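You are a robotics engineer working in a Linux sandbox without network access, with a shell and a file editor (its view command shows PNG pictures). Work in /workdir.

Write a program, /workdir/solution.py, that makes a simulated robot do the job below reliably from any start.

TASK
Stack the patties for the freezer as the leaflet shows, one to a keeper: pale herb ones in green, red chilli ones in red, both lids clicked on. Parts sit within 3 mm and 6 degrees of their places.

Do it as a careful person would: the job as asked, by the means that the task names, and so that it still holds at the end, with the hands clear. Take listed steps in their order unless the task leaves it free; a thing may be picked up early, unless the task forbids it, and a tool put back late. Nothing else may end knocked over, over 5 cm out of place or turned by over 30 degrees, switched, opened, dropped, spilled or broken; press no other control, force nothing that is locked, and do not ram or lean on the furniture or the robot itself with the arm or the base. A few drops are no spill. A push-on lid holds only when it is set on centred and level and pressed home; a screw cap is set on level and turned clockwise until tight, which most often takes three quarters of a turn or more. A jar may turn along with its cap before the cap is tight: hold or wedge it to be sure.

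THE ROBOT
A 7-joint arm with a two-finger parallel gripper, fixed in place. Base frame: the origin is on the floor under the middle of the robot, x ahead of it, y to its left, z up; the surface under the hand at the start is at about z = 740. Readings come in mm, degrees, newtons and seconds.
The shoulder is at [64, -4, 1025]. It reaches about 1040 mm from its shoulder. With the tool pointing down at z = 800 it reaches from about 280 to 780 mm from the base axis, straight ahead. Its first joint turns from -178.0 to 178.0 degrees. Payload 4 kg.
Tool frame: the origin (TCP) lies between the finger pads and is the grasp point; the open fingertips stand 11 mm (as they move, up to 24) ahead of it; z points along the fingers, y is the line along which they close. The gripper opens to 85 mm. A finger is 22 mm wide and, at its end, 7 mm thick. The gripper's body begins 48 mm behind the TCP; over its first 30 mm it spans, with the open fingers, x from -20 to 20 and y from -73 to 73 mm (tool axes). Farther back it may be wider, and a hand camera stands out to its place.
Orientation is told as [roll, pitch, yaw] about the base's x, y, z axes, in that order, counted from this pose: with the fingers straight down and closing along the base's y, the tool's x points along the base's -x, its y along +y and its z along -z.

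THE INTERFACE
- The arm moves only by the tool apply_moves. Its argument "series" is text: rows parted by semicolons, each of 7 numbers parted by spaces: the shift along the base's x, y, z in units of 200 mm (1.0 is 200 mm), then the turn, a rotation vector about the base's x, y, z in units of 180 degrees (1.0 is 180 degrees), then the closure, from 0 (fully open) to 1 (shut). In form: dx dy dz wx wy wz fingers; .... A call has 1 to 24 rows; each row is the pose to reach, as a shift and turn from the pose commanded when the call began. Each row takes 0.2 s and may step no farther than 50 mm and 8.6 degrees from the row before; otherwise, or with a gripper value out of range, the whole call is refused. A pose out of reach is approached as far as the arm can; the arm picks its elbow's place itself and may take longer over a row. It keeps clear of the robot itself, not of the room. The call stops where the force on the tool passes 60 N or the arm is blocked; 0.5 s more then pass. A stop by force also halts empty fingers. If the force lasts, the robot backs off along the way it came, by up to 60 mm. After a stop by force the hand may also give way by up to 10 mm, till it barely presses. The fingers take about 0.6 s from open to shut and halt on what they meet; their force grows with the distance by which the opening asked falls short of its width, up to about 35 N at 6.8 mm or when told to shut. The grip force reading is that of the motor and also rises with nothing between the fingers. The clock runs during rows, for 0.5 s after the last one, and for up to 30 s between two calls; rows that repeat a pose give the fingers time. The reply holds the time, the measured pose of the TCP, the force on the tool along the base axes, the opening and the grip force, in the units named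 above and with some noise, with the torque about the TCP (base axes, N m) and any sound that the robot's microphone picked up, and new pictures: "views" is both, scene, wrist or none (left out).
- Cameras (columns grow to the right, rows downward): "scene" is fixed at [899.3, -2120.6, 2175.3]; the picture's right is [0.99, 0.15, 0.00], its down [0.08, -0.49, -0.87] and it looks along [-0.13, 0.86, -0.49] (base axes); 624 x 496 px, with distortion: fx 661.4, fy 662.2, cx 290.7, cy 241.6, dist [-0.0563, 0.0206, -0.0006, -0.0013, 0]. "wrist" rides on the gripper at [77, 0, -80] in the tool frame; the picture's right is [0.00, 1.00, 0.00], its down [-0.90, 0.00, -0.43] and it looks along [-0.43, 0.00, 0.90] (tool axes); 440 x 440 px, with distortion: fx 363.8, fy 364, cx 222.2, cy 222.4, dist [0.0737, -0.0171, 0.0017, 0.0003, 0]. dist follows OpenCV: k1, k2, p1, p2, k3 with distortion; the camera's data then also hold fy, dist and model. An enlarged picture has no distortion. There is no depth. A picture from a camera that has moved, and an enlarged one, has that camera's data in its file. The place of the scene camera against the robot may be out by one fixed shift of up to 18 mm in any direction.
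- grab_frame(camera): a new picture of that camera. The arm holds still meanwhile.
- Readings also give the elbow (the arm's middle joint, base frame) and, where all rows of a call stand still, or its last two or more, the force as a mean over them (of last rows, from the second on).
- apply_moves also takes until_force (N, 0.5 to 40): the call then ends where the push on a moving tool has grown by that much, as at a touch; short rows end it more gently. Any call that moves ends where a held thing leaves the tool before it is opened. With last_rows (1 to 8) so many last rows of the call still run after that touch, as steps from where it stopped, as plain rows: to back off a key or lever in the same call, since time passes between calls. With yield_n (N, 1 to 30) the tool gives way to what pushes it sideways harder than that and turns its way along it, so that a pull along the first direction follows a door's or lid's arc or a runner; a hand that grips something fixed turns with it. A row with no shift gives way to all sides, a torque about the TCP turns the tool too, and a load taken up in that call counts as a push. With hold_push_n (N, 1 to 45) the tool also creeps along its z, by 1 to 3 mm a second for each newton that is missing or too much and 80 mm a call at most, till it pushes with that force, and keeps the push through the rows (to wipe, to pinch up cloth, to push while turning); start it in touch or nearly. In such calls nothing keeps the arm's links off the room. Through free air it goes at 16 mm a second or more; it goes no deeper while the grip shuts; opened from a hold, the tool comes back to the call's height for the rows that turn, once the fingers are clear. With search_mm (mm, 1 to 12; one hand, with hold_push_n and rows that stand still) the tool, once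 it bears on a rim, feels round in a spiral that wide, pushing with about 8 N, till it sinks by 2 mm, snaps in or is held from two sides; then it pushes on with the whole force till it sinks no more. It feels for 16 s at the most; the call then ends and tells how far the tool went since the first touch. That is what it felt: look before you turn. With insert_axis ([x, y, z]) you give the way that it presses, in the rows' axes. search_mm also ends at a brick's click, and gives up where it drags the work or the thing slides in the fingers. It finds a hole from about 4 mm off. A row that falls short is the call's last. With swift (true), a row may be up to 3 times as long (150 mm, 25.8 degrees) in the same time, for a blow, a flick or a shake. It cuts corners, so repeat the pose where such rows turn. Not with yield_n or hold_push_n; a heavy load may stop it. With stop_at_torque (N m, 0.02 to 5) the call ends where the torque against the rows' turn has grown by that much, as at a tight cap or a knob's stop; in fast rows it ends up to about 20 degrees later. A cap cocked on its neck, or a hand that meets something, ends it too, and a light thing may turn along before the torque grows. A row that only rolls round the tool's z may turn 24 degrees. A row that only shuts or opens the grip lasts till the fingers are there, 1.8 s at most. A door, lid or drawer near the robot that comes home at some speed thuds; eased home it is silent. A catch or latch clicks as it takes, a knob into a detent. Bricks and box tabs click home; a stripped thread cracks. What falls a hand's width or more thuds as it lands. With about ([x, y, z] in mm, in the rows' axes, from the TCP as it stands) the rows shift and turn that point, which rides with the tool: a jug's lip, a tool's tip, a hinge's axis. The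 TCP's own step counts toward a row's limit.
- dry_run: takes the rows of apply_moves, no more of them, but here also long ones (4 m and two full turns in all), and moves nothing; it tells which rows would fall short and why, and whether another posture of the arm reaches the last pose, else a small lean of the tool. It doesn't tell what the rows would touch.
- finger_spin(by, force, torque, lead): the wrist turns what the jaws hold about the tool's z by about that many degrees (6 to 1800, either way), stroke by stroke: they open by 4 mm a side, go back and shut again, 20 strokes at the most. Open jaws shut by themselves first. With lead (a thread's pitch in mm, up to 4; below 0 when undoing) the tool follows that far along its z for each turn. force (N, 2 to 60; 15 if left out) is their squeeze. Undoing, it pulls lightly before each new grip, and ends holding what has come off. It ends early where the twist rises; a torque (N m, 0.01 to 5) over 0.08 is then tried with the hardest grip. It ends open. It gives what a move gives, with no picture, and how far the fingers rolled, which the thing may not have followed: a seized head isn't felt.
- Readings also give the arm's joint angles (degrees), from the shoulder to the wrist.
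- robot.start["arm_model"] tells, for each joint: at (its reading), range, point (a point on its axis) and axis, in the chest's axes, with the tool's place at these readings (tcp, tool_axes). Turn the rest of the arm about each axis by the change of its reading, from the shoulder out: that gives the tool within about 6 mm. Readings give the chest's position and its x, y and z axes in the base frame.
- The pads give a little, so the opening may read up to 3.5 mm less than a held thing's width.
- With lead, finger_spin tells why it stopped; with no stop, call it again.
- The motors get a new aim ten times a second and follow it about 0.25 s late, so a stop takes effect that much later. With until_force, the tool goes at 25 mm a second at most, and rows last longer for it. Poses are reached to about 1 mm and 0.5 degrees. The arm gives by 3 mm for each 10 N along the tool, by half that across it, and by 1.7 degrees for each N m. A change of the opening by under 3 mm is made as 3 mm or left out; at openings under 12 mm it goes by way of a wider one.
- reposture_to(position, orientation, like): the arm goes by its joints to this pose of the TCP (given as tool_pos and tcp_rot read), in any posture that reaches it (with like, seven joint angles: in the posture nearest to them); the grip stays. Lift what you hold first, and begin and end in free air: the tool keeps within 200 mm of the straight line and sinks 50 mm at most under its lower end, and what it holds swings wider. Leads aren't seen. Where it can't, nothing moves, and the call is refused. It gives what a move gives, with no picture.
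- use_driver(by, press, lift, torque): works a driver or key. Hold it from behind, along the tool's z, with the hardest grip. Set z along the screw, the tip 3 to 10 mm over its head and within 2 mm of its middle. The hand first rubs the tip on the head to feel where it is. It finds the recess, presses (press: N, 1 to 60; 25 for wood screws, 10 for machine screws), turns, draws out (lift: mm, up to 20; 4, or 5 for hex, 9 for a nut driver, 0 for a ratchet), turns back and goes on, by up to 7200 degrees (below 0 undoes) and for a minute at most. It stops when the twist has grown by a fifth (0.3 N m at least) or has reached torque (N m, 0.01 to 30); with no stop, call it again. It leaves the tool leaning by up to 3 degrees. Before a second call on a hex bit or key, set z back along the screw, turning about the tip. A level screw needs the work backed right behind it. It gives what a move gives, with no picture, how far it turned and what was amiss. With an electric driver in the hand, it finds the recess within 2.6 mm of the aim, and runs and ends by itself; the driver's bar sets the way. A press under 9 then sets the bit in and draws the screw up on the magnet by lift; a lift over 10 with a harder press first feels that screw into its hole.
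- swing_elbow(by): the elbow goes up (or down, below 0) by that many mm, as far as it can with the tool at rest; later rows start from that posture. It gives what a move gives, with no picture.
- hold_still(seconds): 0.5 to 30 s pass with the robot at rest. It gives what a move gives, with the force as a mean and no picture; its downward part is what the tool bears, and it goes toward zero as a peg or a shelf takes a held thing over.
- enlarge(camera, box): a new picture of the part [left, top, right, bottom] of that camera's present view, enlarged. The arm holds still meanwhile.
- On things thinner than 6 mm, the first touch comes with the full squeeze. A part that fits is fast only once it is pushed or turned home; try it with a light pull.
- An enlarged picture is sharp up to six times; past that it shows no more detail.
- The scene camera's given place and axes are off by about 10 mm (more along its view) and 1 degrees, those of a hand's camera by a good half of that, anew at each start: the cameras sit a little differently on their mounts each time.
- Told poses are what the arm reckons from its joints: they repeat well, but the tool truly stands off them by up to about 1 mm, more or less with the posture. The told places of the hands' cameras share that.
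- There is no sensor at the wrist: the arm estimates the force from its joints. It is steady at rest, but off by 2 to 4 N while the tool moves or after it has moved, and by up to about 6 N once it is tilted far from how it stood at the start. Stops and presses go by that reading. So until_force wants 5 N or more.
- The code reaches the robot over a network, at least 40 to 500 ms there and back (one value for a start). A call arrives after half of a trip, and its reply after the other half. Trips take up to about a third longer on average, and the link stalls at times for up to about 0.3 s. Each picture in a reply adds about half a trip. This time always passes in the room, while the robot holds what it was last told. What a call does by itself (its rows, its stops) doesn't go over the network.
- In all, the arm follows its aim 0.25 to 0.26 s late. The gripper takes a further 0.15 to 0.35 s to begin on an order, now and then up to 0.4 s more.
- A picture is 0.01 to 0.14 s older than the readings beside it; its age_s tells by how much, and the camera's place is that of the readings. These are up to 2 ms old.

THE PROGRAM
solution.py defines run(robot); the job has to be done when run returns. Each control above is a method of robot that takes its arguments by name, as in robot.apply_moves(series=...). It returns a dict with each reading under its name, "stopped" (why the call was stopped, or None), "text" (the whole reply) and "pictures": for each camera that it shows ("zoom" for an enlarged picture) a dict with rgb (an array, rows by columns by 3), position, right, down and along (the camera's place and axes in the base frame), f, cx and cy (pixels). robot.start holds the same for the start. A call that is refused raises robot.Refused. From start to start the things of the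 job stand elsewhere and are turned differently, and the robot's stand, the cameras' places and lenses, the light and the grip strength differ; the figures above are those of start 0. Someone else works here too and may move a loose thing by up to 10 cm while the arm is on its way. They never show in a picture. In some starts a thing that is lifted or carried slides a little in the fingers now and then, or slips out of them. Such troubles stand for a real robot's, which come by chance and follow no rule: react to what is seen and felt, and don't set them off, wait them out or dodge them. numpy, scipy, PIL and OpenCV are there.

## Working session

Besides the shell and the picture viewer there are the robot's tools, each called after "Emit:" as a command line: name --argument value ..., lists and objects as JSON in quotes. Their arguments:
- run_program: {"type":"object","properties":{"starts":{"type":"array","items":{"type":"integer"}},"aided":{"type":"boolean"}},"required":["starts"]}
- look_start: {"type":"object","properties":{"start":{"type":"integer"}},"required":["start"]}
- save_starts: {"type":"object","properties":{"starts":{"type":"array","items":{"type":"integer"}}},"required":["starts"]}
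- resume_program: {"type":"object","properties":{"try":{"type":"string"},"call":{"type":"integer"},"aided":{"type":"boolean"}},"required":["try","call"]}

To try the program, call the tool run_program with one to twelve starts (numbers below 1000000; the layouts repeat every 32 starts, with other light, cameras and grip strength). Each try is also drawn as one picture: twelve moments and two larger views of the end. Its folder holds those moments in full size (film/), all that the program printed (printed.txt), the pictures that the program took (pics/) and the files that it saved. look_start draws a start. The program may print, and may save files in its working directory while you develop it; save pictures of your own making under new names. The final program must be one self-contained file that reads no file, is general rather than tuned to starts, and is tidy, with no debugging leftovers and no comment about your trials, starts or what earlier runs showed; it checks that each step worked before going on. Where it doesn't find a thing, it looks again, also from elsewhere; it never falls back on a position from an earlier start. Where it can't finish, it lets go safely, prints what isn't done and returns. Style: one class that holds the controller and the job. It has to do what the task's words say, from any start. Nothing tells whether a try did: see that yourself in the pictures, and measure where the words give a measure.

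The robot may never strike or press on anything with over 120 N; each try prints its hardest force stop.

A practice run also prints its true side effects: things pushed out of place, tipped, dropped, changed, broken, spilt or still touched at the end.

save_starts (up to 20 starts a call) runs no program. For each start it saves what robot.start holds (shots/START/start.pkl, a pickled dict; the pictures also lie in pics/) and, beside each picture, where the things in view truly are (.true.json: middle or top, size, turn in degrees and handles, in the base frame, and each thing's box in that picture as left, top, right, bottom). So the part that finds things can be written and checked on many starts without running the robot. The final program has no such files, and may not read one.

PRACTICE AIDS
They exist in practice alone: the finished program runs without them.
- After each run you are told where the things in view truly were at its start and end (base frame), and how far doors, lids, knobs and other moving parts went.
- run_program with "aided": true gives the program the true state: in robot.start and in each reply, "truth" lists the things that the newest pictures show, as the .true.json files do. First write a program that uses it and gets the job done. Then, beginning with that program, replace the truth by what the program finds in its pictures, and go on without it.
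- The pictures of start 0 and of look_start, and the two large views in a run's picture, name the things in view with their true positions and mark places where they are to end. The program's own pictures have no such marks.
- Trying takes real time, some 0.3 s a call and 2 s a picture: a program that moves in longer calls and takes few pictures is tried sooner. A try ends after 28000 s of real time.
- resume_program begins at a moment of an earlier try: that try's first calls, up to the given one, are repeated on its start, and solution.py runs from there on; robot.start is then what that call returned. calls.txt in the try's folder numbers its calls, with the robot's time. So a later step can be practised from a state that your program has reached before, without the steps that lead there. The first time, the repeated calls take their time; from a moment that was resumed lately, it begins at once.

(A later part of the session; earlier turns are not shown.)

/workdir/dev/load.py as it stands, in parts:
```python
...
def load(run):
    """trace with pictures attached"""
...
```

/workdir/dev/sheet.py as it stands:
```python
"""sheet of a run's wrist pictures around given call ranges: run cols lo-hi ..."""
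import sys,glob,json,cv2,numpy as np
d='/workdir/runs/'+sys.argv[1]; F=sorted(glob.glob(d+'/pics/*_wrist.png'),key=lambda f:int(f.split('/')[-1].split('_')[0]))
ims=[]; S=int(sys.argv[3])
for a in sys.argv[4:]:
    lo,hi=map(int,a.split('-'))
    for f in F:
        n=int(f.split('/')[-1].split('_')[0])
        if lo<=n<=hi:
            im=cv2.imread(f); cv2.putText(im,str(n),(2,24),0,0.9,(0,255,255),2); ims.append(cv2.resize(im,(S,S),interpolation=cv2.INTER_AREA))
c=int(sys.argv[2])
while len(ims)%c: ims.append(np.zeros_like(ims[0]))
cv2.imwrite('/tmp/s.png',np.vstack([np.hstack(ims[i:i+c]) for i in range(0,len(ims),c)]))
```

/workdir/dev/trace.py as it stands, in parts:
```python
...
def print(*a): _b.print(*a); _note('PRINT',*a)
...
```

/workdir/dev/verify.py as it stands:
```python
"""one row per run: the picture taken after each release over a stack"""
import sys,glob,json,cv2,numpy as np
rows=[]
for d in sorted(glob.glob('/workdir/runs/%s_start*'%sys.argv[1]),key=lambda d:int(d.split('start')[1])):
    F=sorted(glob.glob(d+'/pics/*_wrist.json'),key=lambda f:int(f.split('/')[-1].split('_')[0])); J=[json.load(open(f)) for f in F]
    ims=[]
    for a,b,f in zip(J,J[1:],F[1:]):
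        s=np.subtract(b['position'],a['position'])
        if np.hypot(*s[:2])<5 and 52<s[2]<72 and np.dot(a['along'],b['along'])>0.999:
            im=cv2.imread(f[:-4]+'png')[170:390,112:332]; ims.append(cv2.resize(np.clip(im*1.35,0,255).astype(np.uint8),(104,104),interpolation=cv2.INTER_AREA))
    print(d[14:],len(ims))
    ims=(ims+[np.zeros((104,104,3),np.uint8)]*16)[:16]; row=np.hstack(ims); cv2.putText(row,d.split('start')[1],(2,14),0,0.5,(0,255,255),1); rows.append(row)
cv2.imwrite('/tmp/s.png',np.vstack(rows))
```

Emit:
run_program --starts '[6304,20001,20102,20203,20304,20405,20506,20607,20708,20809,20910,21011]'

```text
start 6304: the program ran to its end; ended at 793 s after 422 calls; force stops 0; side effects: none; picture: runs/056_start6304/film.png
truly, at the start (base frame, mm): keeper holder middle [601.0, 324.0, 749.0], turned -133.0 degrees; green keeper middle [338.0, 328.0, 758.0], turned 135.0 degrees; herb patty middle [473.0, 662.0, 749.0], turned 123.0 degrees; green keeper middle [348.0, 218.0, 758.0], turned 43.0 degrees; herb patty middle [264.0, 604.0, 749.0], turned -171.0 degrees; green keeper middle [197.0, 451.0, 758.0], turned -16.0 degrees; herb patty middle [428.0, 351.0, 749.0], turned 115.0 degrees; red keeper middle [553.0, 59.0, 758.0], turned 141.0 degrees; chilli patty middle [902.0, 182.0, 749.0], turned 114.0 degrees; red keeper middle [621.0, -38.0, 758.0], turned 14.0 degrees; chilli patty middle [814.0, -72.0, 749.0], turned -174.0 degrees; red keeper middle [708.0, -108.0, 758.0], turned -156.0 degrees; chilli patty middle [618.0, 180.0, 749.0], turned 158.0 degrees; green lid middle [518.0, 160.0, 752.0], turned 45.0 degrees; red lid middle [448.0, 118.0, 752.0], turned 139.0 degrees
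truly, at the end (base frame, mm): keeper holder middle [601.0, 324.0, 749.0], turned -133.0 degrees; green keeper middle [644.0, 359.0, 770.0], turned 84.0 degrees; green keeper middle [644.0, 359.0, 800.0], turned 5.0 degrees; green keeper middle [644.0, 359.0, 830.0], turned -92.0 degrees; red keeper middle [569.0, 278.0, 770.0], turned 164.0 degrees; red keeper middle [569.0, 278.0, 800.0], turned 46.0 degrees; red keeper middle [569.0, 278.0, 830.0], turned -118.0 degrees; green lid middle [644.0, 359.0, 854.0], turned 23.0 degrees; red lid middle [569.0, 278.0, 854.0], turned 150.0 degrees
Both stacks are filled and closed.

start 20001: the program ran to its end; ended at 1035 s after 481 calls; force stops 0; side effects: none; picture: runs/056_start20001/film.png
truly, at the start (base frame, mm): keeper holder middle [529.0, 294.0, 749.0], turned -37.0 degrees; green keeper middle [308.0, 323.0, 758.0], turned -121.0 degrees; herb patty middle [282.0, 418.0, 749.0], turned 49.0 degrees; green keeper middle [571.0, 446.0, 758.0], turned 35.0 degrees; herb patty middle [442.0, 518.0, 754.0], turned -156.0 degrees; green keeper middle [154.0, 545.0, 758.0], turned -178.0 degrees; herb patty middle [380.0, 407.0, 749.0], turned 163.0 degrees; red keeper middle [590.0, 63.0, 758.0], turned -16.0 degrees; chilli patty middle [928.0, 235.0, 749.0], turned -72.0 degrees; red keeper middle [642.0, 373.0, 758.0], turned -136.0 degrees; chilli patty middle [786.0, 119.0, 754.0], turned -130.0 degrees; red keeper middle [749.0, -89.0, 758.0], turned 110.0 degrees; chilli patty middle [746.0, 189.0, 754.0], turned -95.0 degrees; green lid middle [385.0, 213.0, 752.0], turned 136.0 degrees; red lid middle [483.0, 169.0, 752.0], turned 27.0 degrees; patty plate middle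 [763.0, 143.0, 747.0], turned 125.0 degrees
truly, at the end (base frame, mm): keeper holder middle [529.0, 294.0, 749.0], turned -37.0 degrees; green keeper middle [490.0, 333.0, 800.0], turned -134.0 degrees; green keeper middle [490.0, 333.0, 770.0], turned 29.0 degrees; green keeper middle [489.0, 333.0, 830.0], turned 140.0 degrees; red keeper middle [577.0, 267.0, 800.0], turned 2.0 degrees; red keeper middle [578.0, 267.0, 770.0], turned -142.0 degrees; red keeper middle [577.0, 268.0, 830.0], turned 145.0 degrees; green lid middle [489.0, 333.0, 854.0], turned 141.0 degrees; red lid middle [577.0, 268.0, 854.0], turned 50.0 degrees
Both stacks are filled and closed.

start 20102: the program ran to its end; ended at 778 s after 432 calls; force stops 0; side effects: none; picture: runs/056_start20102/film.png
truly, at the start (base frame, mm): keeper holder middle [566.0, 326.0, 749.0], turned -46.0 degrees; green keeper middle [368.0, 314.0, 758.0], turned 138.0 degrees; herb patty middle [269.0, 654.0, 749.0], turned -128.0 degrees; green keeper middle [284.0, 349.0, 758.0], turned -140.0 degrees; herb patty middle [467.0, 510.0, 754.0], turned -155.0 degrees; green keeper middle [263.0, 491.0, 758.0], turned -37.0 degrees; herb patty middle [618.0, 448.0, 749.0], turned 137.0 degrees; red keeper middle [732.0, 254.0, 758.0], turned 37.0 degrees; chilli patty middle [790.0, 80.0, 754.0], turned 135.0 degrees; red keeper middle [612.0, 108.0, 758.0], turned 69.0 degrees; chilli patty middle [875.0, 238.0, 749.0], turned 41.0 degrees; red keeper middle [804.0, -116.0, 758.0], turned 71.0 degrees; chilli patty middle [708.0, -28.0, 749.0], turned -138.0 degrees; green lid middle [459.0, 266.0, 752.0], turned -169.0 degrees; red lid middle [663.0, 201.0, 752.0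], turned 123.0 degrees
truly, at the end (base frame, mm): keeper holder middle [566.0, 326.0, 749.0], turned -46.0 degrees; green keeper middle [533.0, 371.0, 770.0], turned 132.0 degrees; green keeper middle [533.0, 371.0, 800.0], turned -159.0 degrees; green keeper middle [533.0, 371.0, 830.0], turned -65.0 degrees; red keeper middle [610.0, 292.0, 770.0], turned 43.0 degrees; red keeper middle [609.0, 291.0, 800.0], turned 84.0 degrees; red keeper middle [609.0, 291.0, 830.0], turned 107.0 degrees; green lid middle [533.0, 371.0, 854.0], turned -148.0 degrees; red lid middle [609.0, 291.0, 854.0], turned 167.0 degrees
Both stacks are filled and closed.

start 20203: the program ran to its end; ended at 900 s after 457 calls; force stops 0; side effects: none; picture: runs/056_start20203/film.png
truly, at the start (base frame, mm): keeper holder middle [565.0, 304.0, 749.0], turned -44.0 degrees; green keeper middle [350.0, 326.0, 758.0], turned -84.0 degrees; herb patty middle [242.0, 644.0, 749.0], turned 35.0 degrees; green keeper middle [285.0, 423.0, 758.0], turned 141.0 degrees; herb patty middle [318.0, 687.0, 749.0], turned -49.0 degrees; green keeper middle [233.0, 513.0, 758.0], turned 130.0 degrees; herb patty middle [117.0, 544.0, 749.0], turned 155.0 degrees; red keeper middle [733.0, -56.0, 758.0], turned -110.0 degrees; chilli patty middle [600.0, 429.0, 749.0], turned -150.0 degrees; red keeper middle [671.0, 41.0, 758.0], turned 38.0 degrees; chilli patty middle [878.0, 279.0, 749.0], turned -172.0 degrees; red keeper middle [929.0, 70.0, 758.0], turned 85.0 degrees; chilli patty middle [544.0, 123.0, 749.0], turned 162.0 degrees; green lid middle [429.0, 263.0, 752.0], turned -32.0 degrees; red lid middle [454.0, 171.0, 752.0], turned -45.0 degrees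; patty plate middle [403.0, 559.0, 747.0], turned 135.0 degrees
truly, at the end (base frame, mm): keeper holder middle [565.0, 304.0, 749.0], turned -44.0 degrees; green keeper middle [531.0, 349.0, 770.0], turned -96.0 degrees; green keeper middle [531.0, 349.0, 800.0], turned 115.0 degrees; green keeper middle [531.0, 348.0, 830.0], turned 96.0 degrees; red keeper middle [610.0, 272.0, 800.0], turned -78.0 degrees; red keeper middle [610.0, 271.0, 770.0], turned 61.0 degrees; red keeper middle [609.0, 272.0, 830.0], turned 105.0 degrees; green lid middle [531.0, 348.0, 854.0], turned 3.0 degrees; red lid middle [609.0, 272.0, 854.0], turned -41.0 degrees
Both stacks are filled and closed.

start 20304: the program ran to its end; ended at 775 s after 415 calls; force stops 0; side effects: none; picture: runs/056_start20304/film.png
truly, at the start (base frame, mm): keeper holder middle [493.0, -50.0, 749.0], turned -90.0 degrees; green keeper middle [311.0, 124.0, 758.0], turned -26.0 degrees; herb patty middle [627.0, 64.0, 749.0], turned 161.0 degrees; green keeper middle [322.0, 241.0, 758.0], turned 40.0 degrees; herb patty middle [631.0, 334.0, 749.0], turned -71.0 degrees; green keeper middle [478.0, 436.0, 758.0], turned 86.0 degrees; herb patty middle [424.0, 187.0, 755.0], turned -14.0 degrees; red keeper middle [333.0, -301.0, 758.0], turned 11.0 degrees; chilli patty middle [381.0, -495.0, 749.0], turned -136.0 degrees; red keeper middle [369.0, -101.0, 758.0], turned 56.0 degrees; chilli patty middle [374.0, -392.0, 749.0], turned -180.0 degrees; red keeper middle [365.0, -204.0, 758.0], turned 151.0 degrees; chilli patty middle [502.0, -483.0, 749.0], turned -158.0 degrees; green lid middle [359.0, 5.0, 752.0], turned 37.0 degrees; red lid middle [609.0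, -120.0, 752.0], turned 109.0 degrees; patty plate middle [477.0, 207.0, 747.0], turned 90.0 degrees
truly, at the end (base frame, mm): keeper holder middle [493.0, -50.0, 749.0], turned -90.0 degrees; green keeper middle [500.0, 5.0, 770.0], turned -52.0 degrees; green keeper middle [501.0, 5.0, 800.0], turned -3.0 degrees; green keeper middle [501.0, 5.0, 830.0], turned 39.0 degrees; red keeper middle [500.0, -104.0, 830.0], turned 45.0 degrees; red keeper middle [501.0, -104.0, 770.0], turned 62.0 degrees; red keeper middle [501.0, -104.0, 800.0], turned 172.0 degrees; green lid middle [501.0, 5.0, 854.0], turned 70.0 degrees; red lid middle [500.0, -104.0, 854.0], turned 108.0 degrees; patty plate middle [530.0, -310.0, 747.0], turned 90.0 degrees
Both stacks are filled and closed.

start 20405: the program ran to its end; ended at 824 s after 422 calls; force stops 0; side effects: none; picture: runs/056_start20405/film.png
truly, at the start (base frame, mm): keeper holder middle [494.0, 42.0, 749.0], turned -91.0 degrees; green keeper middle [346.0, 197.0, 758.0], turned -83.0 degrees; herb patty middle [619.0, 88.0, 749.0], turned -144.0 degrees; green keeper middle [327.0, 316.0, 758.0], turned 95.0 degrees; herb patty middle [438.0, 477.0, 749.0], turned 90.0 degrees; green keeper middle [334.0, 516.0, 758.0], turned -39.0 degrees; herb patty middle [603.0, 263.0, 755.0], turned -53.0 degrees; red keeper middle [374.0, -103.0, 758.0], turned 69.0 degrees; chilli patty middle [499.0, -194.0, 754.0], turned 91.0 degrees; red keeper middle [394.0, -217.0, 758.0], turned -162.0 degrees; chilli patty middle [464.0, -324.0, 749.0], turned 90.0 degrees; red keeper middle [338.0, -359.0, 758.0], turned 118.0 degrees; chilli patty middle [673.0, -355.0, 749.0], turned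 101.0 degrees; green lid middle [337.0, 109.0, 752.0], turned -103.0 degrees; red lid middle [339.0, -2.0, 752.0], turned -34.0 degrees; patty plate middle [551.0, 290.0, 747.0], turned 82.0 degrees
truly, at the end (base frame, mm): keeper holder middle [494.0, 42.0, 749.0], turned -91.0 degrees; green keeper middle [503.0, 97.0, 770.0], turned -105.0 degrees; green keeper middle [503.0, 97.0, 800.0], turned 57.0 degrees; green keeper middle [503.0, 97.0, 830.0], turned -88.0 degrees; red keeper middle [502.0, -13.0, 770.0], turned 120.0 degrees; red keeper middle [502.0, -14.0, 800.0], turned -130.0 degrees; red keeper middle [501.0, -14.0, 830.0], turned 168.0 degrees; green lid middle [503.0, 97.0, 854.0], turned -112.0 degrees; red lid middle [501.0, -14.0, 854.0], turned -34.0 degrees; patty plate middle [546.0, -181.0, 747.0], turned 91.0 degrees; leaflet middle [795.0, -28.0, 873.0], turned -88.0 degrees
Both stacks are filled and closed.

start 20506: the program ran to its end; ended at 779 s after 448 calls; force stops 0; side effects: none; picture: runs/056_start20506/film.png
truly, at the start (base frame, mm): keeper holder middle [524.0, 311.0, 749.0], turned -47.0 degrees; green keeper middle [314.0, 367.0, 758.0], turned 51.0 degrees; herb patty middle [568.0, 464.0, 749.0], turned 56.0 degrees; green keeper middle [148.0, 533.0, 758.0], turned -52.0 degrees; herb patty middle [653.0, 391.0, 749.0], turned -69.0 degrees; green keeper middle [241.0, 437.0, 758.0], turned 19.0 degrees; herb patty middle [223.0, 602.0, 749.0], turned 140.0 degrees; red keeper middle [724.0, -70.0, 758.0], turned 2.0 degrees; chilli patty middle [782.0, 153.0, 754.0], turned -123.0 degrees; red keeper middle [591.0, 41.0, 758.0], turned 155.0 degrees; red keeper middle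 [886.0, 51.0, 758.0], turned 164.0 degrees; chilli patty middle [721.0, 307.0, 749.0], turned -154.0 degrees; green lid middle [428.0, 232.0, 752.0], turned 173.0 degrees; red lid middle [492.0, 154.0, 752.0], turned 52.0 degrees; patty plate middle [368.0, 523.0, 747.0], turned 135.0 degrees
truly, at the end (base frame, mm): keeper holder middle [525.0, 312.0, 749.0], turned -47.0 degrees; green keeper middle [493.0, 357.0, 770.0], turned 34.0 degrees; green keeper middle [493.0, 357.0, 830.0], turned -92.0 degrees; green keeper middle [493.0, 358.0, 800.0], turned -9.0 degrees; red keeper middle [567.0, 277.0, 800.0], turned 36.0 degrees; red keeper middle [567.0, 277.0, 770.0], turned 179.0 degrees; red keeper middle [566.0, 277.0, 830.0], turned -168.0 degrees; green lid middle [493.0, 357.0, 854.0], turned -163.0 degrees; red lid middle [566.0, 277.0, 854.0], turned 61.0 degrees
Both stacks are filled and closed.

start 20607: the program ran to its end; ended at 841 s after 390 calls; force stops 0; side effects: none; picture: runs/056_start20607/film.png
truly, at the start (base frame, mm): keeper holder middle [473.0, -143.0, 749.0], turned -89.0 degrees; green keeper middle [359.0, 8.0, 758.0], turned -66.0 degrees; herb patty middle [672.0, 190.0, 749.0], turned -67.0 degrees; green keeper middle [344.0, 111.0, 758.0], turned 70.0 degrees; herb patty middle [501.0, 308.0, 749.0], turned 143.0 degrees; green keeper middle [408.0, 301.0, 758.0], turned 60.0 degrees; herb patty middle [536.0, 74.0, 754.0], turned 53.0 degrees; red keeper middle [370.0, -300.0, 758.0], turned 90.0 degrees; chilli patty middle [293.0, -281.0, 749.0], turned -77.0 degrees; red keeper middle [372.0, -381.0, 758.0], turned 90.0 degrees; chilli patty middle [626.0, -67.0, 749.0], turned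 -174.0 degrees; red keeper middle [333.0, -501.0, 758.0], turned 155.0 degrees; chilli patty middle [647.0, -254.0, 749.0], turned -95.0 degrees; green lid middle [366.0, -98.0, 752.0], turned 1.0 degrees; red lid middle [352.0, -197.0, 752.0], turned 102.0 degrees; patty plate middle [530.0, -410.0, 747.0], turned 90.0 degrees
truly, at the end (base frame, mm): keeper holder middle [473.0, -143.0, 749.0], turned -89.0 degrees; green keeper middle [479.0, -88.0, 770.0], turned -95.0 degrees; green keeper middle [480.0, -88.0, 800.0], turned 38.0 degrees; green keeper middle [480.0, -87.0, 830.0], turned 5.0 degrees; red keeper middle [481.0, -199.0, 770.0], turned 108.0 degrees; red keeper middle [482.0, -199.0, 800.0], turned 116.0 degrees; red keeper middle [483.0, -198.0, 830.0], turned -169.0 degrees; green lid middle [480.0, -87.0, 854.0], turned 24.0 degrees; red lid middle [483.0, -198.0, 854.0], turned 111.0 degrees
Both stacks are filled and closed.

start 20708: the program ran to its end; ended at 859 s after 460 calls; force stops 0; side effects: none; picture: runs/056_start20708/film.png
truly, at the start (base frame, mm): keeper holder middle [591.0, 236.0, 749.0], turned -37.0 degrees; green keeper middle [395.0, 257.0, 758.0], turned 134.0 degrees; herb patty middle [303.0, 534.0, 749.0], turned -57.0 degrees; green keeper middle [316.0, 320.0, 758.0], turned -107.0 degrees; herb patty middle [521.0, 500.0, 755.0], turned -82.0 degrees; green keeper middle [216.0, 484.0, 758.0], turned -65.0 degrees; herb patty middle [449.0, 410.0, 755.0], turned 46.0 degrees; red keeper middle [615.0, 49.0, 758.0], turned 135.0 degrees; chilli patty middle [775.0, 222.0, 749.0], turned 28.0 degrees; red keeper middle [675.0, -13.0, 758.0], turned -154.0 degrees; chilli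 patty middle [910.0, 162.0, 749.0], turned -172.0 degrees; red keeper middle [793.0, -120.0, 758.0], turned 114.0 degrees; chilli patty middle [635.0, 357.0, 749.0], turned -111.0 degrees; green lid middle [465.0, 180.0, 752.0], turned -179.0 degrees; red lid middle [537.0, 95.0, 752.0], turned 26.0 degrees
truly, at the end (base frame, mm): keeper holder middle [591.0, 236.0, 749.0], turned -37.0 degrees; green keeper middle [552.0, 275.0, 770.0], turned 124.0 degrees; green keeper middle [552.0, 276.0, 800.0], turned -129.0 degrees; green keeper middle [552.0, 275.0, 830.0], turned -108.0 degrees; red keeper middle [639.0, 209.0, 770.0], turned 149.0 degrees; red keeper middle [640.0, 210.0, 800.0], turned -140.0 degrees; red keeper middle [640.0, 210.0, 830.0], turned 143.0 degrees; green lid middle [552.0, 275.0, 854.0], turned -157.0 degrees; red lid middle [640.0, 210.0, 854.0], turned 35.0 degrees
Both stacks are filled and closed.

start 20809: the program ran to its end; ended at 769 s after 442 calls; force stops 0; side effects: none; picture: runs/056_start20809/film.png
truly, at the start (base frame, mm): keeper holder middle [458.0, 347.0, 749.0], turned -43.0 degrees; green keeper middle [567.0, 410.0, 758.0], turned 9.0 degrees; herb patty middle [322.0, 441.0, 749.0], turned -34.0 degrees; green keeper middle [507.0, 489.0, 758.0], turned 145.0 degrees; herb patty middle [324.0, 620.0, 754.0], turned 119.0 degrees; green keeper middle [314.0, 299.0, 758.0], turned -95.0 degrees; herb patty middle [109.0, 638.0, 749.0], turned 125.0 degrees; red keeper middle [403.0, 222.0, 758.0], turned 93.0 degrees; chilli patty middle [648.0, -15.0, 749.0], turned -103.0 degrees; red keeper middle [570.0, 119.0, 758.0], turned 137.0 degrees; chilli patty middle [825.0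, 197.0, 749.0], turned 65.0 degrees; red keeper middle [467.0, 103.0, 758.0], turned 40.0 degrees; chilli patty middle [612.0, 214.0, 754.0], turned -118.0 degrees; green lid middle [146.0, 468.0, 752.0], turned -12.0 degrees; red lid middle [233.0, 403.0, 752.0], turned 171.0 degrees; patty plate middle [305.0, 588.0, 747.0], turned 141.0 degrees
truly, at the end (base frame, mm): keeper holder middle [458.0, 347.0, 749.0], turned -43.0 degrees; green keeper middle [422.0, 391.0, 830.0], turned 14.0 degrees; green keeper middle [424.0, 391.0, 770.0], turned 146.0 degrees; green keeper middle [423.0, 392.0, 800.0], turned -99.0 degrees; red keeper middle [504.0, 316.0, 770.0], turned 95.0 degrees; red keeper middle [504.0, 316.0, 800.0], turned 159.0 degrees; red keeper middle [503.0, 316.0, 830.0], turned 62.0 degrees; green lid middle [422.0, 391.0, 854.0], turned -44.0 degrees; red lid middle [503.0, 316.0, 854.0], turned 139.0 degrees
Both stacks are filled and closed.

start 20910: the program ran to its end; ended at 1008 s after 449 calls; force stops 0; side effects: none; picture: runs/056_start20910/film.png
truly, at the start (base frame, mm): keeper holder middle [551.0, 237.0, 749.0], turned -45.0 degrees; green keeper middle [334.0, 196.0, 758.0], turned -60.0 degrees; herb patty middle [416.0, 356.0, 755.0], turned -168.0 degrees; green keeper middle [288.0, 288.0, 758.0], turned -113.0 degrees; herb patty middle [591.0, 362.0, 749.0], turned -142.0 degrees; green keeper middle [168.0, 458.0, 758.0], turned 112.0 degrees; herb patty middle [367.0, 570.0, 749.0], turned 116.0 degrees; red keeper middle [703.0, 242.0, 758.0], turned -71.0 degrees; chilli patty middle [888.0, 190.0, 749.0], turned -110.0 degrees; red keeper middle [638.0, -85.0, 758.0], turned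 -56.0 degrees; chilli patty middle [682.0, -164.0, 749.0], turned -164.0 degrees; red keeper middle [824.0, -130.0, 758.0], turned -51.0 degrees; chilli patty middle [777.0, 76.0, 754.0], turned 108.0 degrees; green lid middle [458.0, 149.0, 752.0], turned -166.0 degrees; red lid middle [535.0, 76.0, 752.0], turned 19.0 degrees; patty plate middle [413.0, 413.0, 747.0], turned 134.0 degrees
truly, at the end (base frame, mm): keeper holder middle [551.0, 238.0, 749.0], turned -45.0 degrees; green keeper middle [517.0, 283.0, 770.0], turned -64.0 degrees; green keeper middle [518.0, 283.0, 800.0], turned -135.0 degrees; green keeper middle [517.0, 283.0, 830.0], turned 65.0 degrees; green lid middle [517.0, 283.0, 854.0], turned -155.0 degrees; red lid middle [594.0, 204.0, 854.0], turned 30.0 degrees
chilli patty: it does not sit properly
Both stacks are filled and closed.

start 21011: the program ran to its end; ended at 760 s after 443 calls; force stops 0; side effects: none; picture: runs/056_start21011/film.png
truly, at the start (base frame, mm): keeper holder middle [518.0, 423.0, 749.0], turned -44.0 degrees; green keeper middle [292.0, 390.0, 758.0], turned -5.0 degrees; herb patty middle [420.0, 603.0, 755.0], turned 138.0 degrees; green keeper middle [227.0, 466.0, 758.0], turned -61.0 degrees; herb patty middle [618.0, 521.0, 749.0], turned -155.0 degrees; green keeper middle [150.0, 637.0, 758.0], turned 110.0 degrees; herb patty middle [404.0, 729.0, 749.0], turned 113.0 degrees; red keeper middle [529.0, 111.0, 758.0], turned -56.0 degrees; chilli patty middle [711.0, 254.0, 754.0], turned -61.0 degrees; red keeper middle [761.0, 23.0, 758.0], turned 108.0 degrees; chilli patty middle [747.0, 408.0, 749.0], turned -71.0 degrees; red keeper middle [589.0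, 173.0, 758.0], turned -141.0 degrees; chilli patty middle [666.0, 64.0, 749.0], turned -20.0 degrees; green lid middle [386.0, 335.0, 752.0], turned -92.0 degrees; red lid middle [491.0, 289.0, 752.0], turned -34.0 degrees; patty plate middle [363.0, 615.0, 747.0], turned 129.0 degrees
truly, at the end (base frame, mm): keeper holder middle [518.0, 423.0, 749.0], turned -44.0 degrees; green keeper middle [484.0, 466.0, 770.0], turned -13.0 degrees; green keeper middle [484.0, 467.0, 800.0], turned -79.0 degrees; green keeper middle [484.0, 467.0, 830.0], turned 76.0 degrees; red keeper middle [563.0, 390.0, 800.0], turned -31.0 degrees; red keeper middle [564.0, 390.0, 830.0], turned 143.0 degrees; red keeper middle [563.0, 391.0, 770.0], turned -121.0 degrees; green lid middle [484.0, 467.0, 854.0], turned -90.0 degrees; red lid middle [564.0, 390.0, 854.0], turned -13.0 degrees
red keeper: the arm fell short of its aim
Both stacks are filled and closed.
```

```bash
cd /workdir/dev && OMP_NUM_THREADS=1 python3 verify.py 056; cp /tmp/s.png /tmp/v.png; cat > poses.py <<'E'
import json,glob,sys,numpy as np
F=sorted(glob.glob('/workdir/runs/%s/pics/*_wrist.json'%sys.argv[1]),key=lambda f:int(f.split('/')[-1].split('_')[0]))
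lo,hi=(int(x) for x in sys.argv[2].split('-'))
for f in F:
    n=int(f.split('/')[-1].split('_')[0])
    if not lo<=n<=hi: continue
    j=json.load(open(f)); R=np.array([j['right'],j['down'],j['along']]).T
    z=R@np.array([0,-0.43,0.9]); x=R@np.array([0,-0.9,-0.43])
    print(n,np.round(np.array(j['position'])-77*x+80*z),np.round(z,2),np.round(x,2))
E
python3 poses.py 056_start20910 0-999 | awk '$4+0>925 || $5+0>925' | head -40; grep reposture ../runs/056_start20910/calls.txt ../runs/056_start21011/calls.txt
```

```text
056_start6304 14
056_start20001 14
056_start20102 14
056_start20203 14
056_start20304 14
056_start20405 14
056_start20506 14
056_start20607 14
056_start20708 14
056_start20809 14
056_start20910 14
056_start21011 14
0 [ 420.  187. 1040.] [-0.  0. -1.] [-1. -0.  0.]
5 [ 342. -283. 1120.] [ 0.34 -0.34 -0.87] [ 0.61 -0.62  0.48]
6 [4.60e+02 1.00e+00 1.12e+03] [ 0.48  0.   -0.87] [0.87 0.   0.48]
8 [ 342.  283. 1120.] [ 0.34  0.34 -0.87] [0.61 0.62 0.48]
9 [  60.  401. 1120.] [ 0.    0.49 -0.87] [0.   0.87 0.49]
11 [ 388.  527. 1120.] [ 0.25  0.41 -0.87] [0.46 0.74 0.48]
12 [ 617.  273. 1120.] [ 0.44  0.22 -0.87] [0.78 0.38 0.49]
14 [ 676.  -64. 1119.] [ 0.48 -0.05 -0.87] [ 0.87 -0.09  0.49]
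15 [570. 281. 959.] [ 0.13 -0.12 -0.98] [ 0.71 -0.68  0.17]
19 [595. 231. 958.] [-0.02  0.17 -0.98] [-0.11  0.98  0.17]
377 [516. 284. 936.] [ 0.01  0.   -1.  ] [0.85 0.52 0.01]
430 [595. 205. 935.] [ 0.01  0.   -1.  ] [0.93 0.36 0.01]
469 [517. 284. 942.] [ 0.  0. -1.] [0.84 0.53 0.  ]
497 [593. 204. 941.] [-0.  0. -1.] [ 0.93  0.36 -0.  ]
../runs/056_start20910/calls.txt:2 9.7 s reposture_to
../runs/056_start20910/calls.txt:250 586.9 s reposture_to
../runs/056_start20910/calls.txt:449 1008.0 s reposture_to
../runs/056_start21011/calls.txt:2 8.2 s reposture_to
../runs/056_start21011/calls.txt:191 358.3 s reposture_to
../runs/056_start21011/calls.txt:443 760.0 s reposture_to
```

View /tmp/v.png

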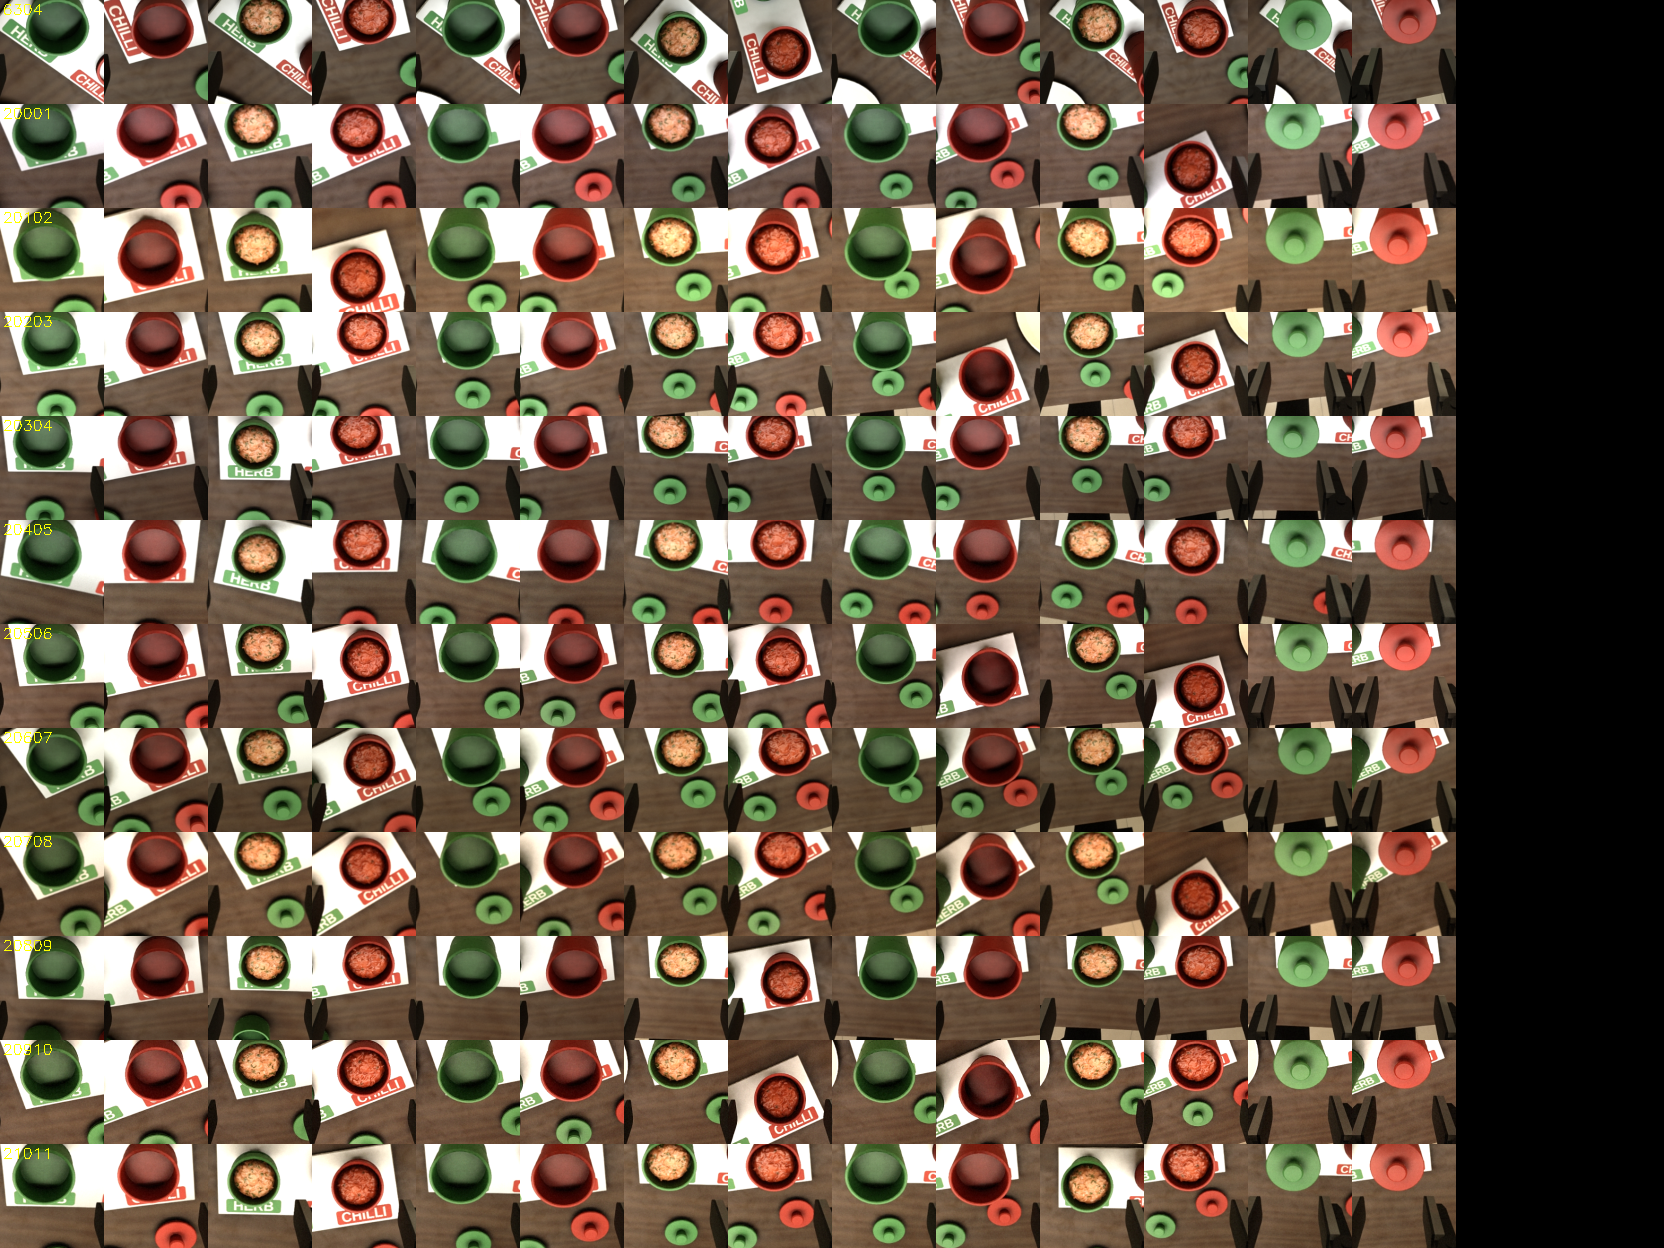

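View /workdir/runs/056_start20910/film.png

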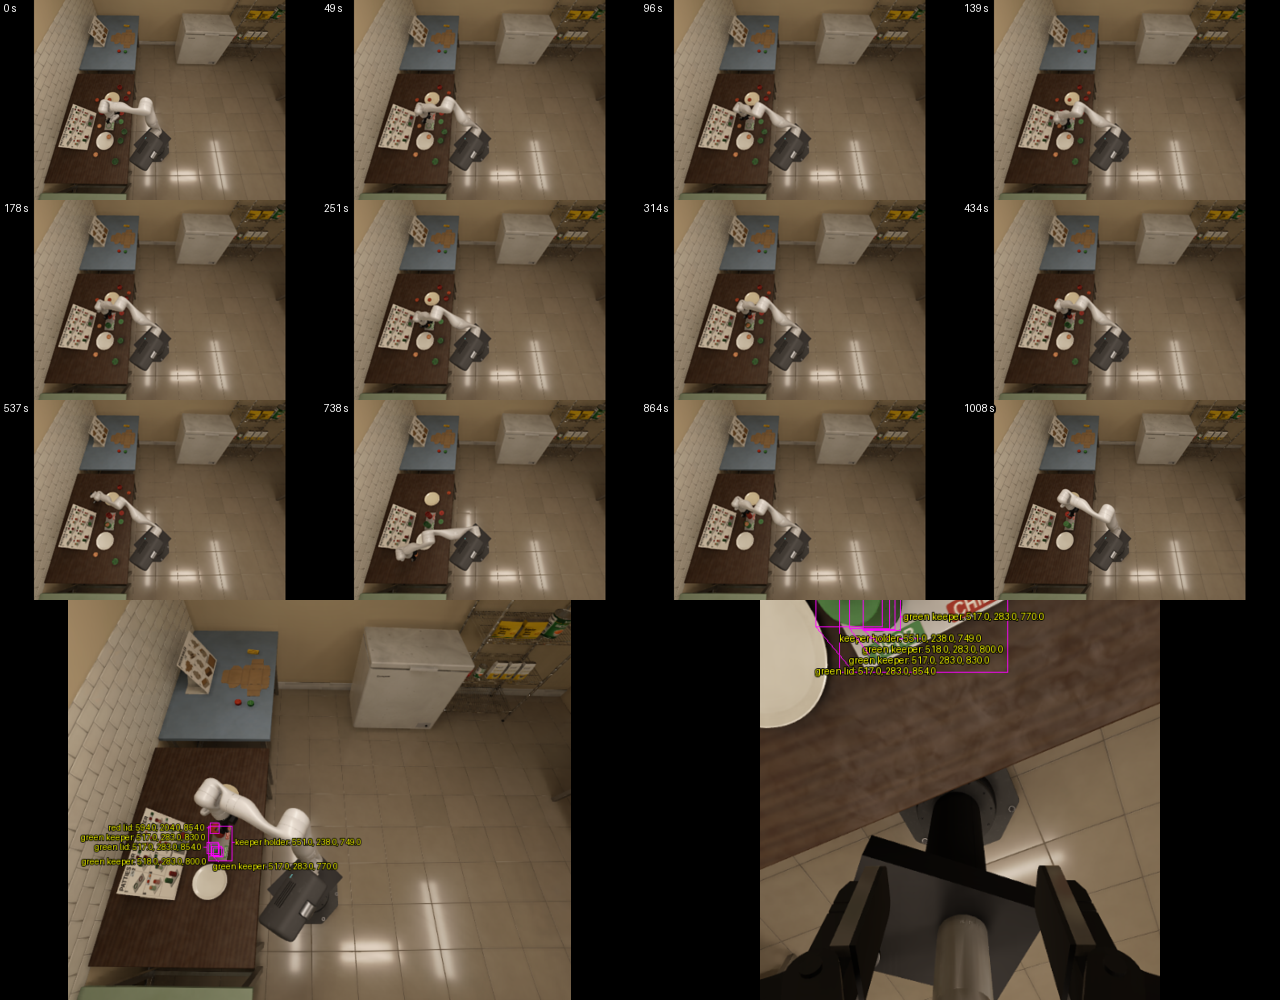

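```bash
cd /workdir/dev && python3 poses.py 056_start20910 255-310; python3 sheet.py 056_start20910 4 400 262-300
```

```text
258 [823. 175. 889.] [ 0.46  0.11 -0.88] [0.86 0.2  0.47]
259 [880. 188. 818.] [ 0.48  0.11 -0.86] [0.84 0.19 0.5 ]
260 [879. 189. 786.] [ 0.49  0.11 -0.86] [0.84 0.19 0.5 ]
278 [880. 188. 769.] [ 0.48  0.11 -0.87] [0.84 0.19 0.5 ]
279 [880. 188. 793.] [ 0.48  0.11 -0.86] [0.84 0.19 0.5 ]
282 [529. 181. 868.] [ 0.46  0.17 -0.87] [0.81 0.31 0.49]
283 [587. 202. 857.] [ 0.46  0.18 -0.86] [0.81 0.31 0.5 ]
286 [587. 202. 843.] [ 0.46  0.18 -0.87] [0.81 0.31 0.49]
288 [587. 202. 908.] [ 0.46  0.18 -0.87] [0.81 0.31 0.49]
292 [549. 188. 917.] [ 0.32  0.13 -0.94] [0.87 0.34 0.34]
309 [156. 412. 914.] [ 0.07  0.34 -0.94] [0.22 0.91 0.34]
310 [167. 459. 825.] [-0.  0. -1.] [0.22 0.97 0.  ]
```

View /tmp/s.png

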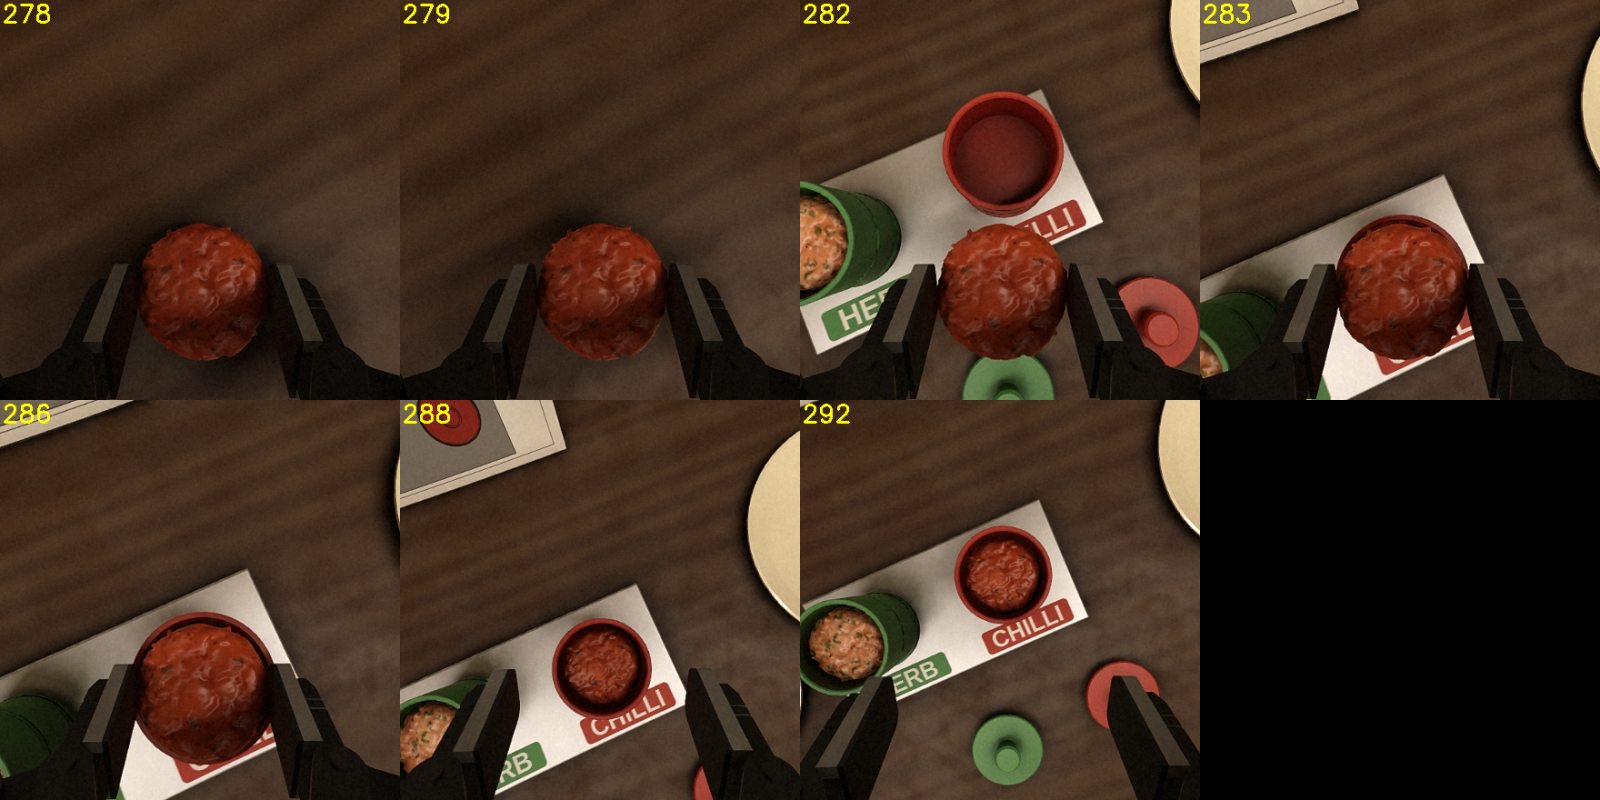

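```bash
cd /workdir/dev && python3 poses.py 056_start21011 150-240; sed -n 183,197p ../runs/056_start21011/calls.txt | tr '\n' ';'
```

```text
150 [561. 389. 827.] [ 0.24  0.19 -0.95] [0.75 0.59 0.3 ]
158 [560. 389. 813.] [ 0.25  0.19 -0.95] [0.75 0.58 0.31]
160 [560. 388. 878.] [ 0.25  0.19 -0.95] [0.75 0.58 0.31]
183 [211. 421. 915.] [ 0.11  0.32 -0.94] [0.31 0.89 0.34]
184 [228. 465. 825.] [-0.    0.01 -1.  ] [0.34 0.94 0.  ]
186 [228. 466. 803.] [ 0. -0. -1.] [ 0.34  0.94 -0.  ]
190 [228. 465. 775.] [ 0.  0. -1.] [0.33 0.94 0.  ]
191 [228. 465. 800.] [ 0.  0. -1.] [0.33 0.94 0.  ]
192 [442. 421. 845.] [ 0.  0. -1.] [0.67 0.74 0.  ]
193 [483. 466. 833.] [ 0.  0. -1.] [0.67 0.74 0.  ]
202 [483. 467. 818.] [ 0.  0. -1.] [0.67 0.74 0.  ]
204 [483. 467. 882.] [ 0.  0. -1.] [0.67 0.74 0.  ]
205 [483.  99. 914.] [ 0.33  0.08 -0.94] [0.91 0.22 0.34]
206 [530. 111. 824.] [ 0.  0. -1.] [0.97 0.23 0.  ]
207 [529. 110. 803.] [ 0.  0. -1.] [0.97 0.23 0.  ]
212 [530. 110. 775.] [ 0.   -0.01 -1.  ] [0.97 0.22 0.  ]
213 [531. 110. 800.] [ 0.   -0.01 -1.  ] [0.97 0.22 0.  ]
214 [515. 354. 845.] [-0.01  0.01 -1.  ] [ 0.79  0.61 -0.  ]
215 [564. 391. 832.] [ 0.  0. -1.] [0.78 0.62 0.  ]
218 [565. 392. 817.] [ 0.01 -0.   -1.  ] [0.79 0.61 0.  ]
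221 [565. 391. 877.] [ 0.01 -0.   -1.  ] [0.79 0.61 0.  ]
225 [527. 362. 886.] [ 0.27  0.21 -0.94] [0.74 0.57 0.34]
226 [395. 562. 903.] [ 0.18  0.29 -0.94] [0.48 0.8  0.34]
227 [422. 602. 825.] [-0.  0. -1.] [ 0.51  0.86 -0.  ]
229 [422. 602. 794.] [-0. -0. -1.] [ 0.51  0.85 -0.  ]
183 343.6 s apply_moves;184 344.6 s apply_moves;185 348.4 s apply_moves;186 349.5 s apply_moves;187 351.2 s apply_moves;188 352.5 s apply_moves;189 353.7 s apply_moves;190 355.4 s apply_moves;191 358.3 s reposture_to;192 361.9 s apply_moves;193 365.4 s apply_moves;194 369.1 s apply_moves;195 370.3 s apply_moves;196 371.4 s apply_moves;197 372.9 s apply_moves;
```

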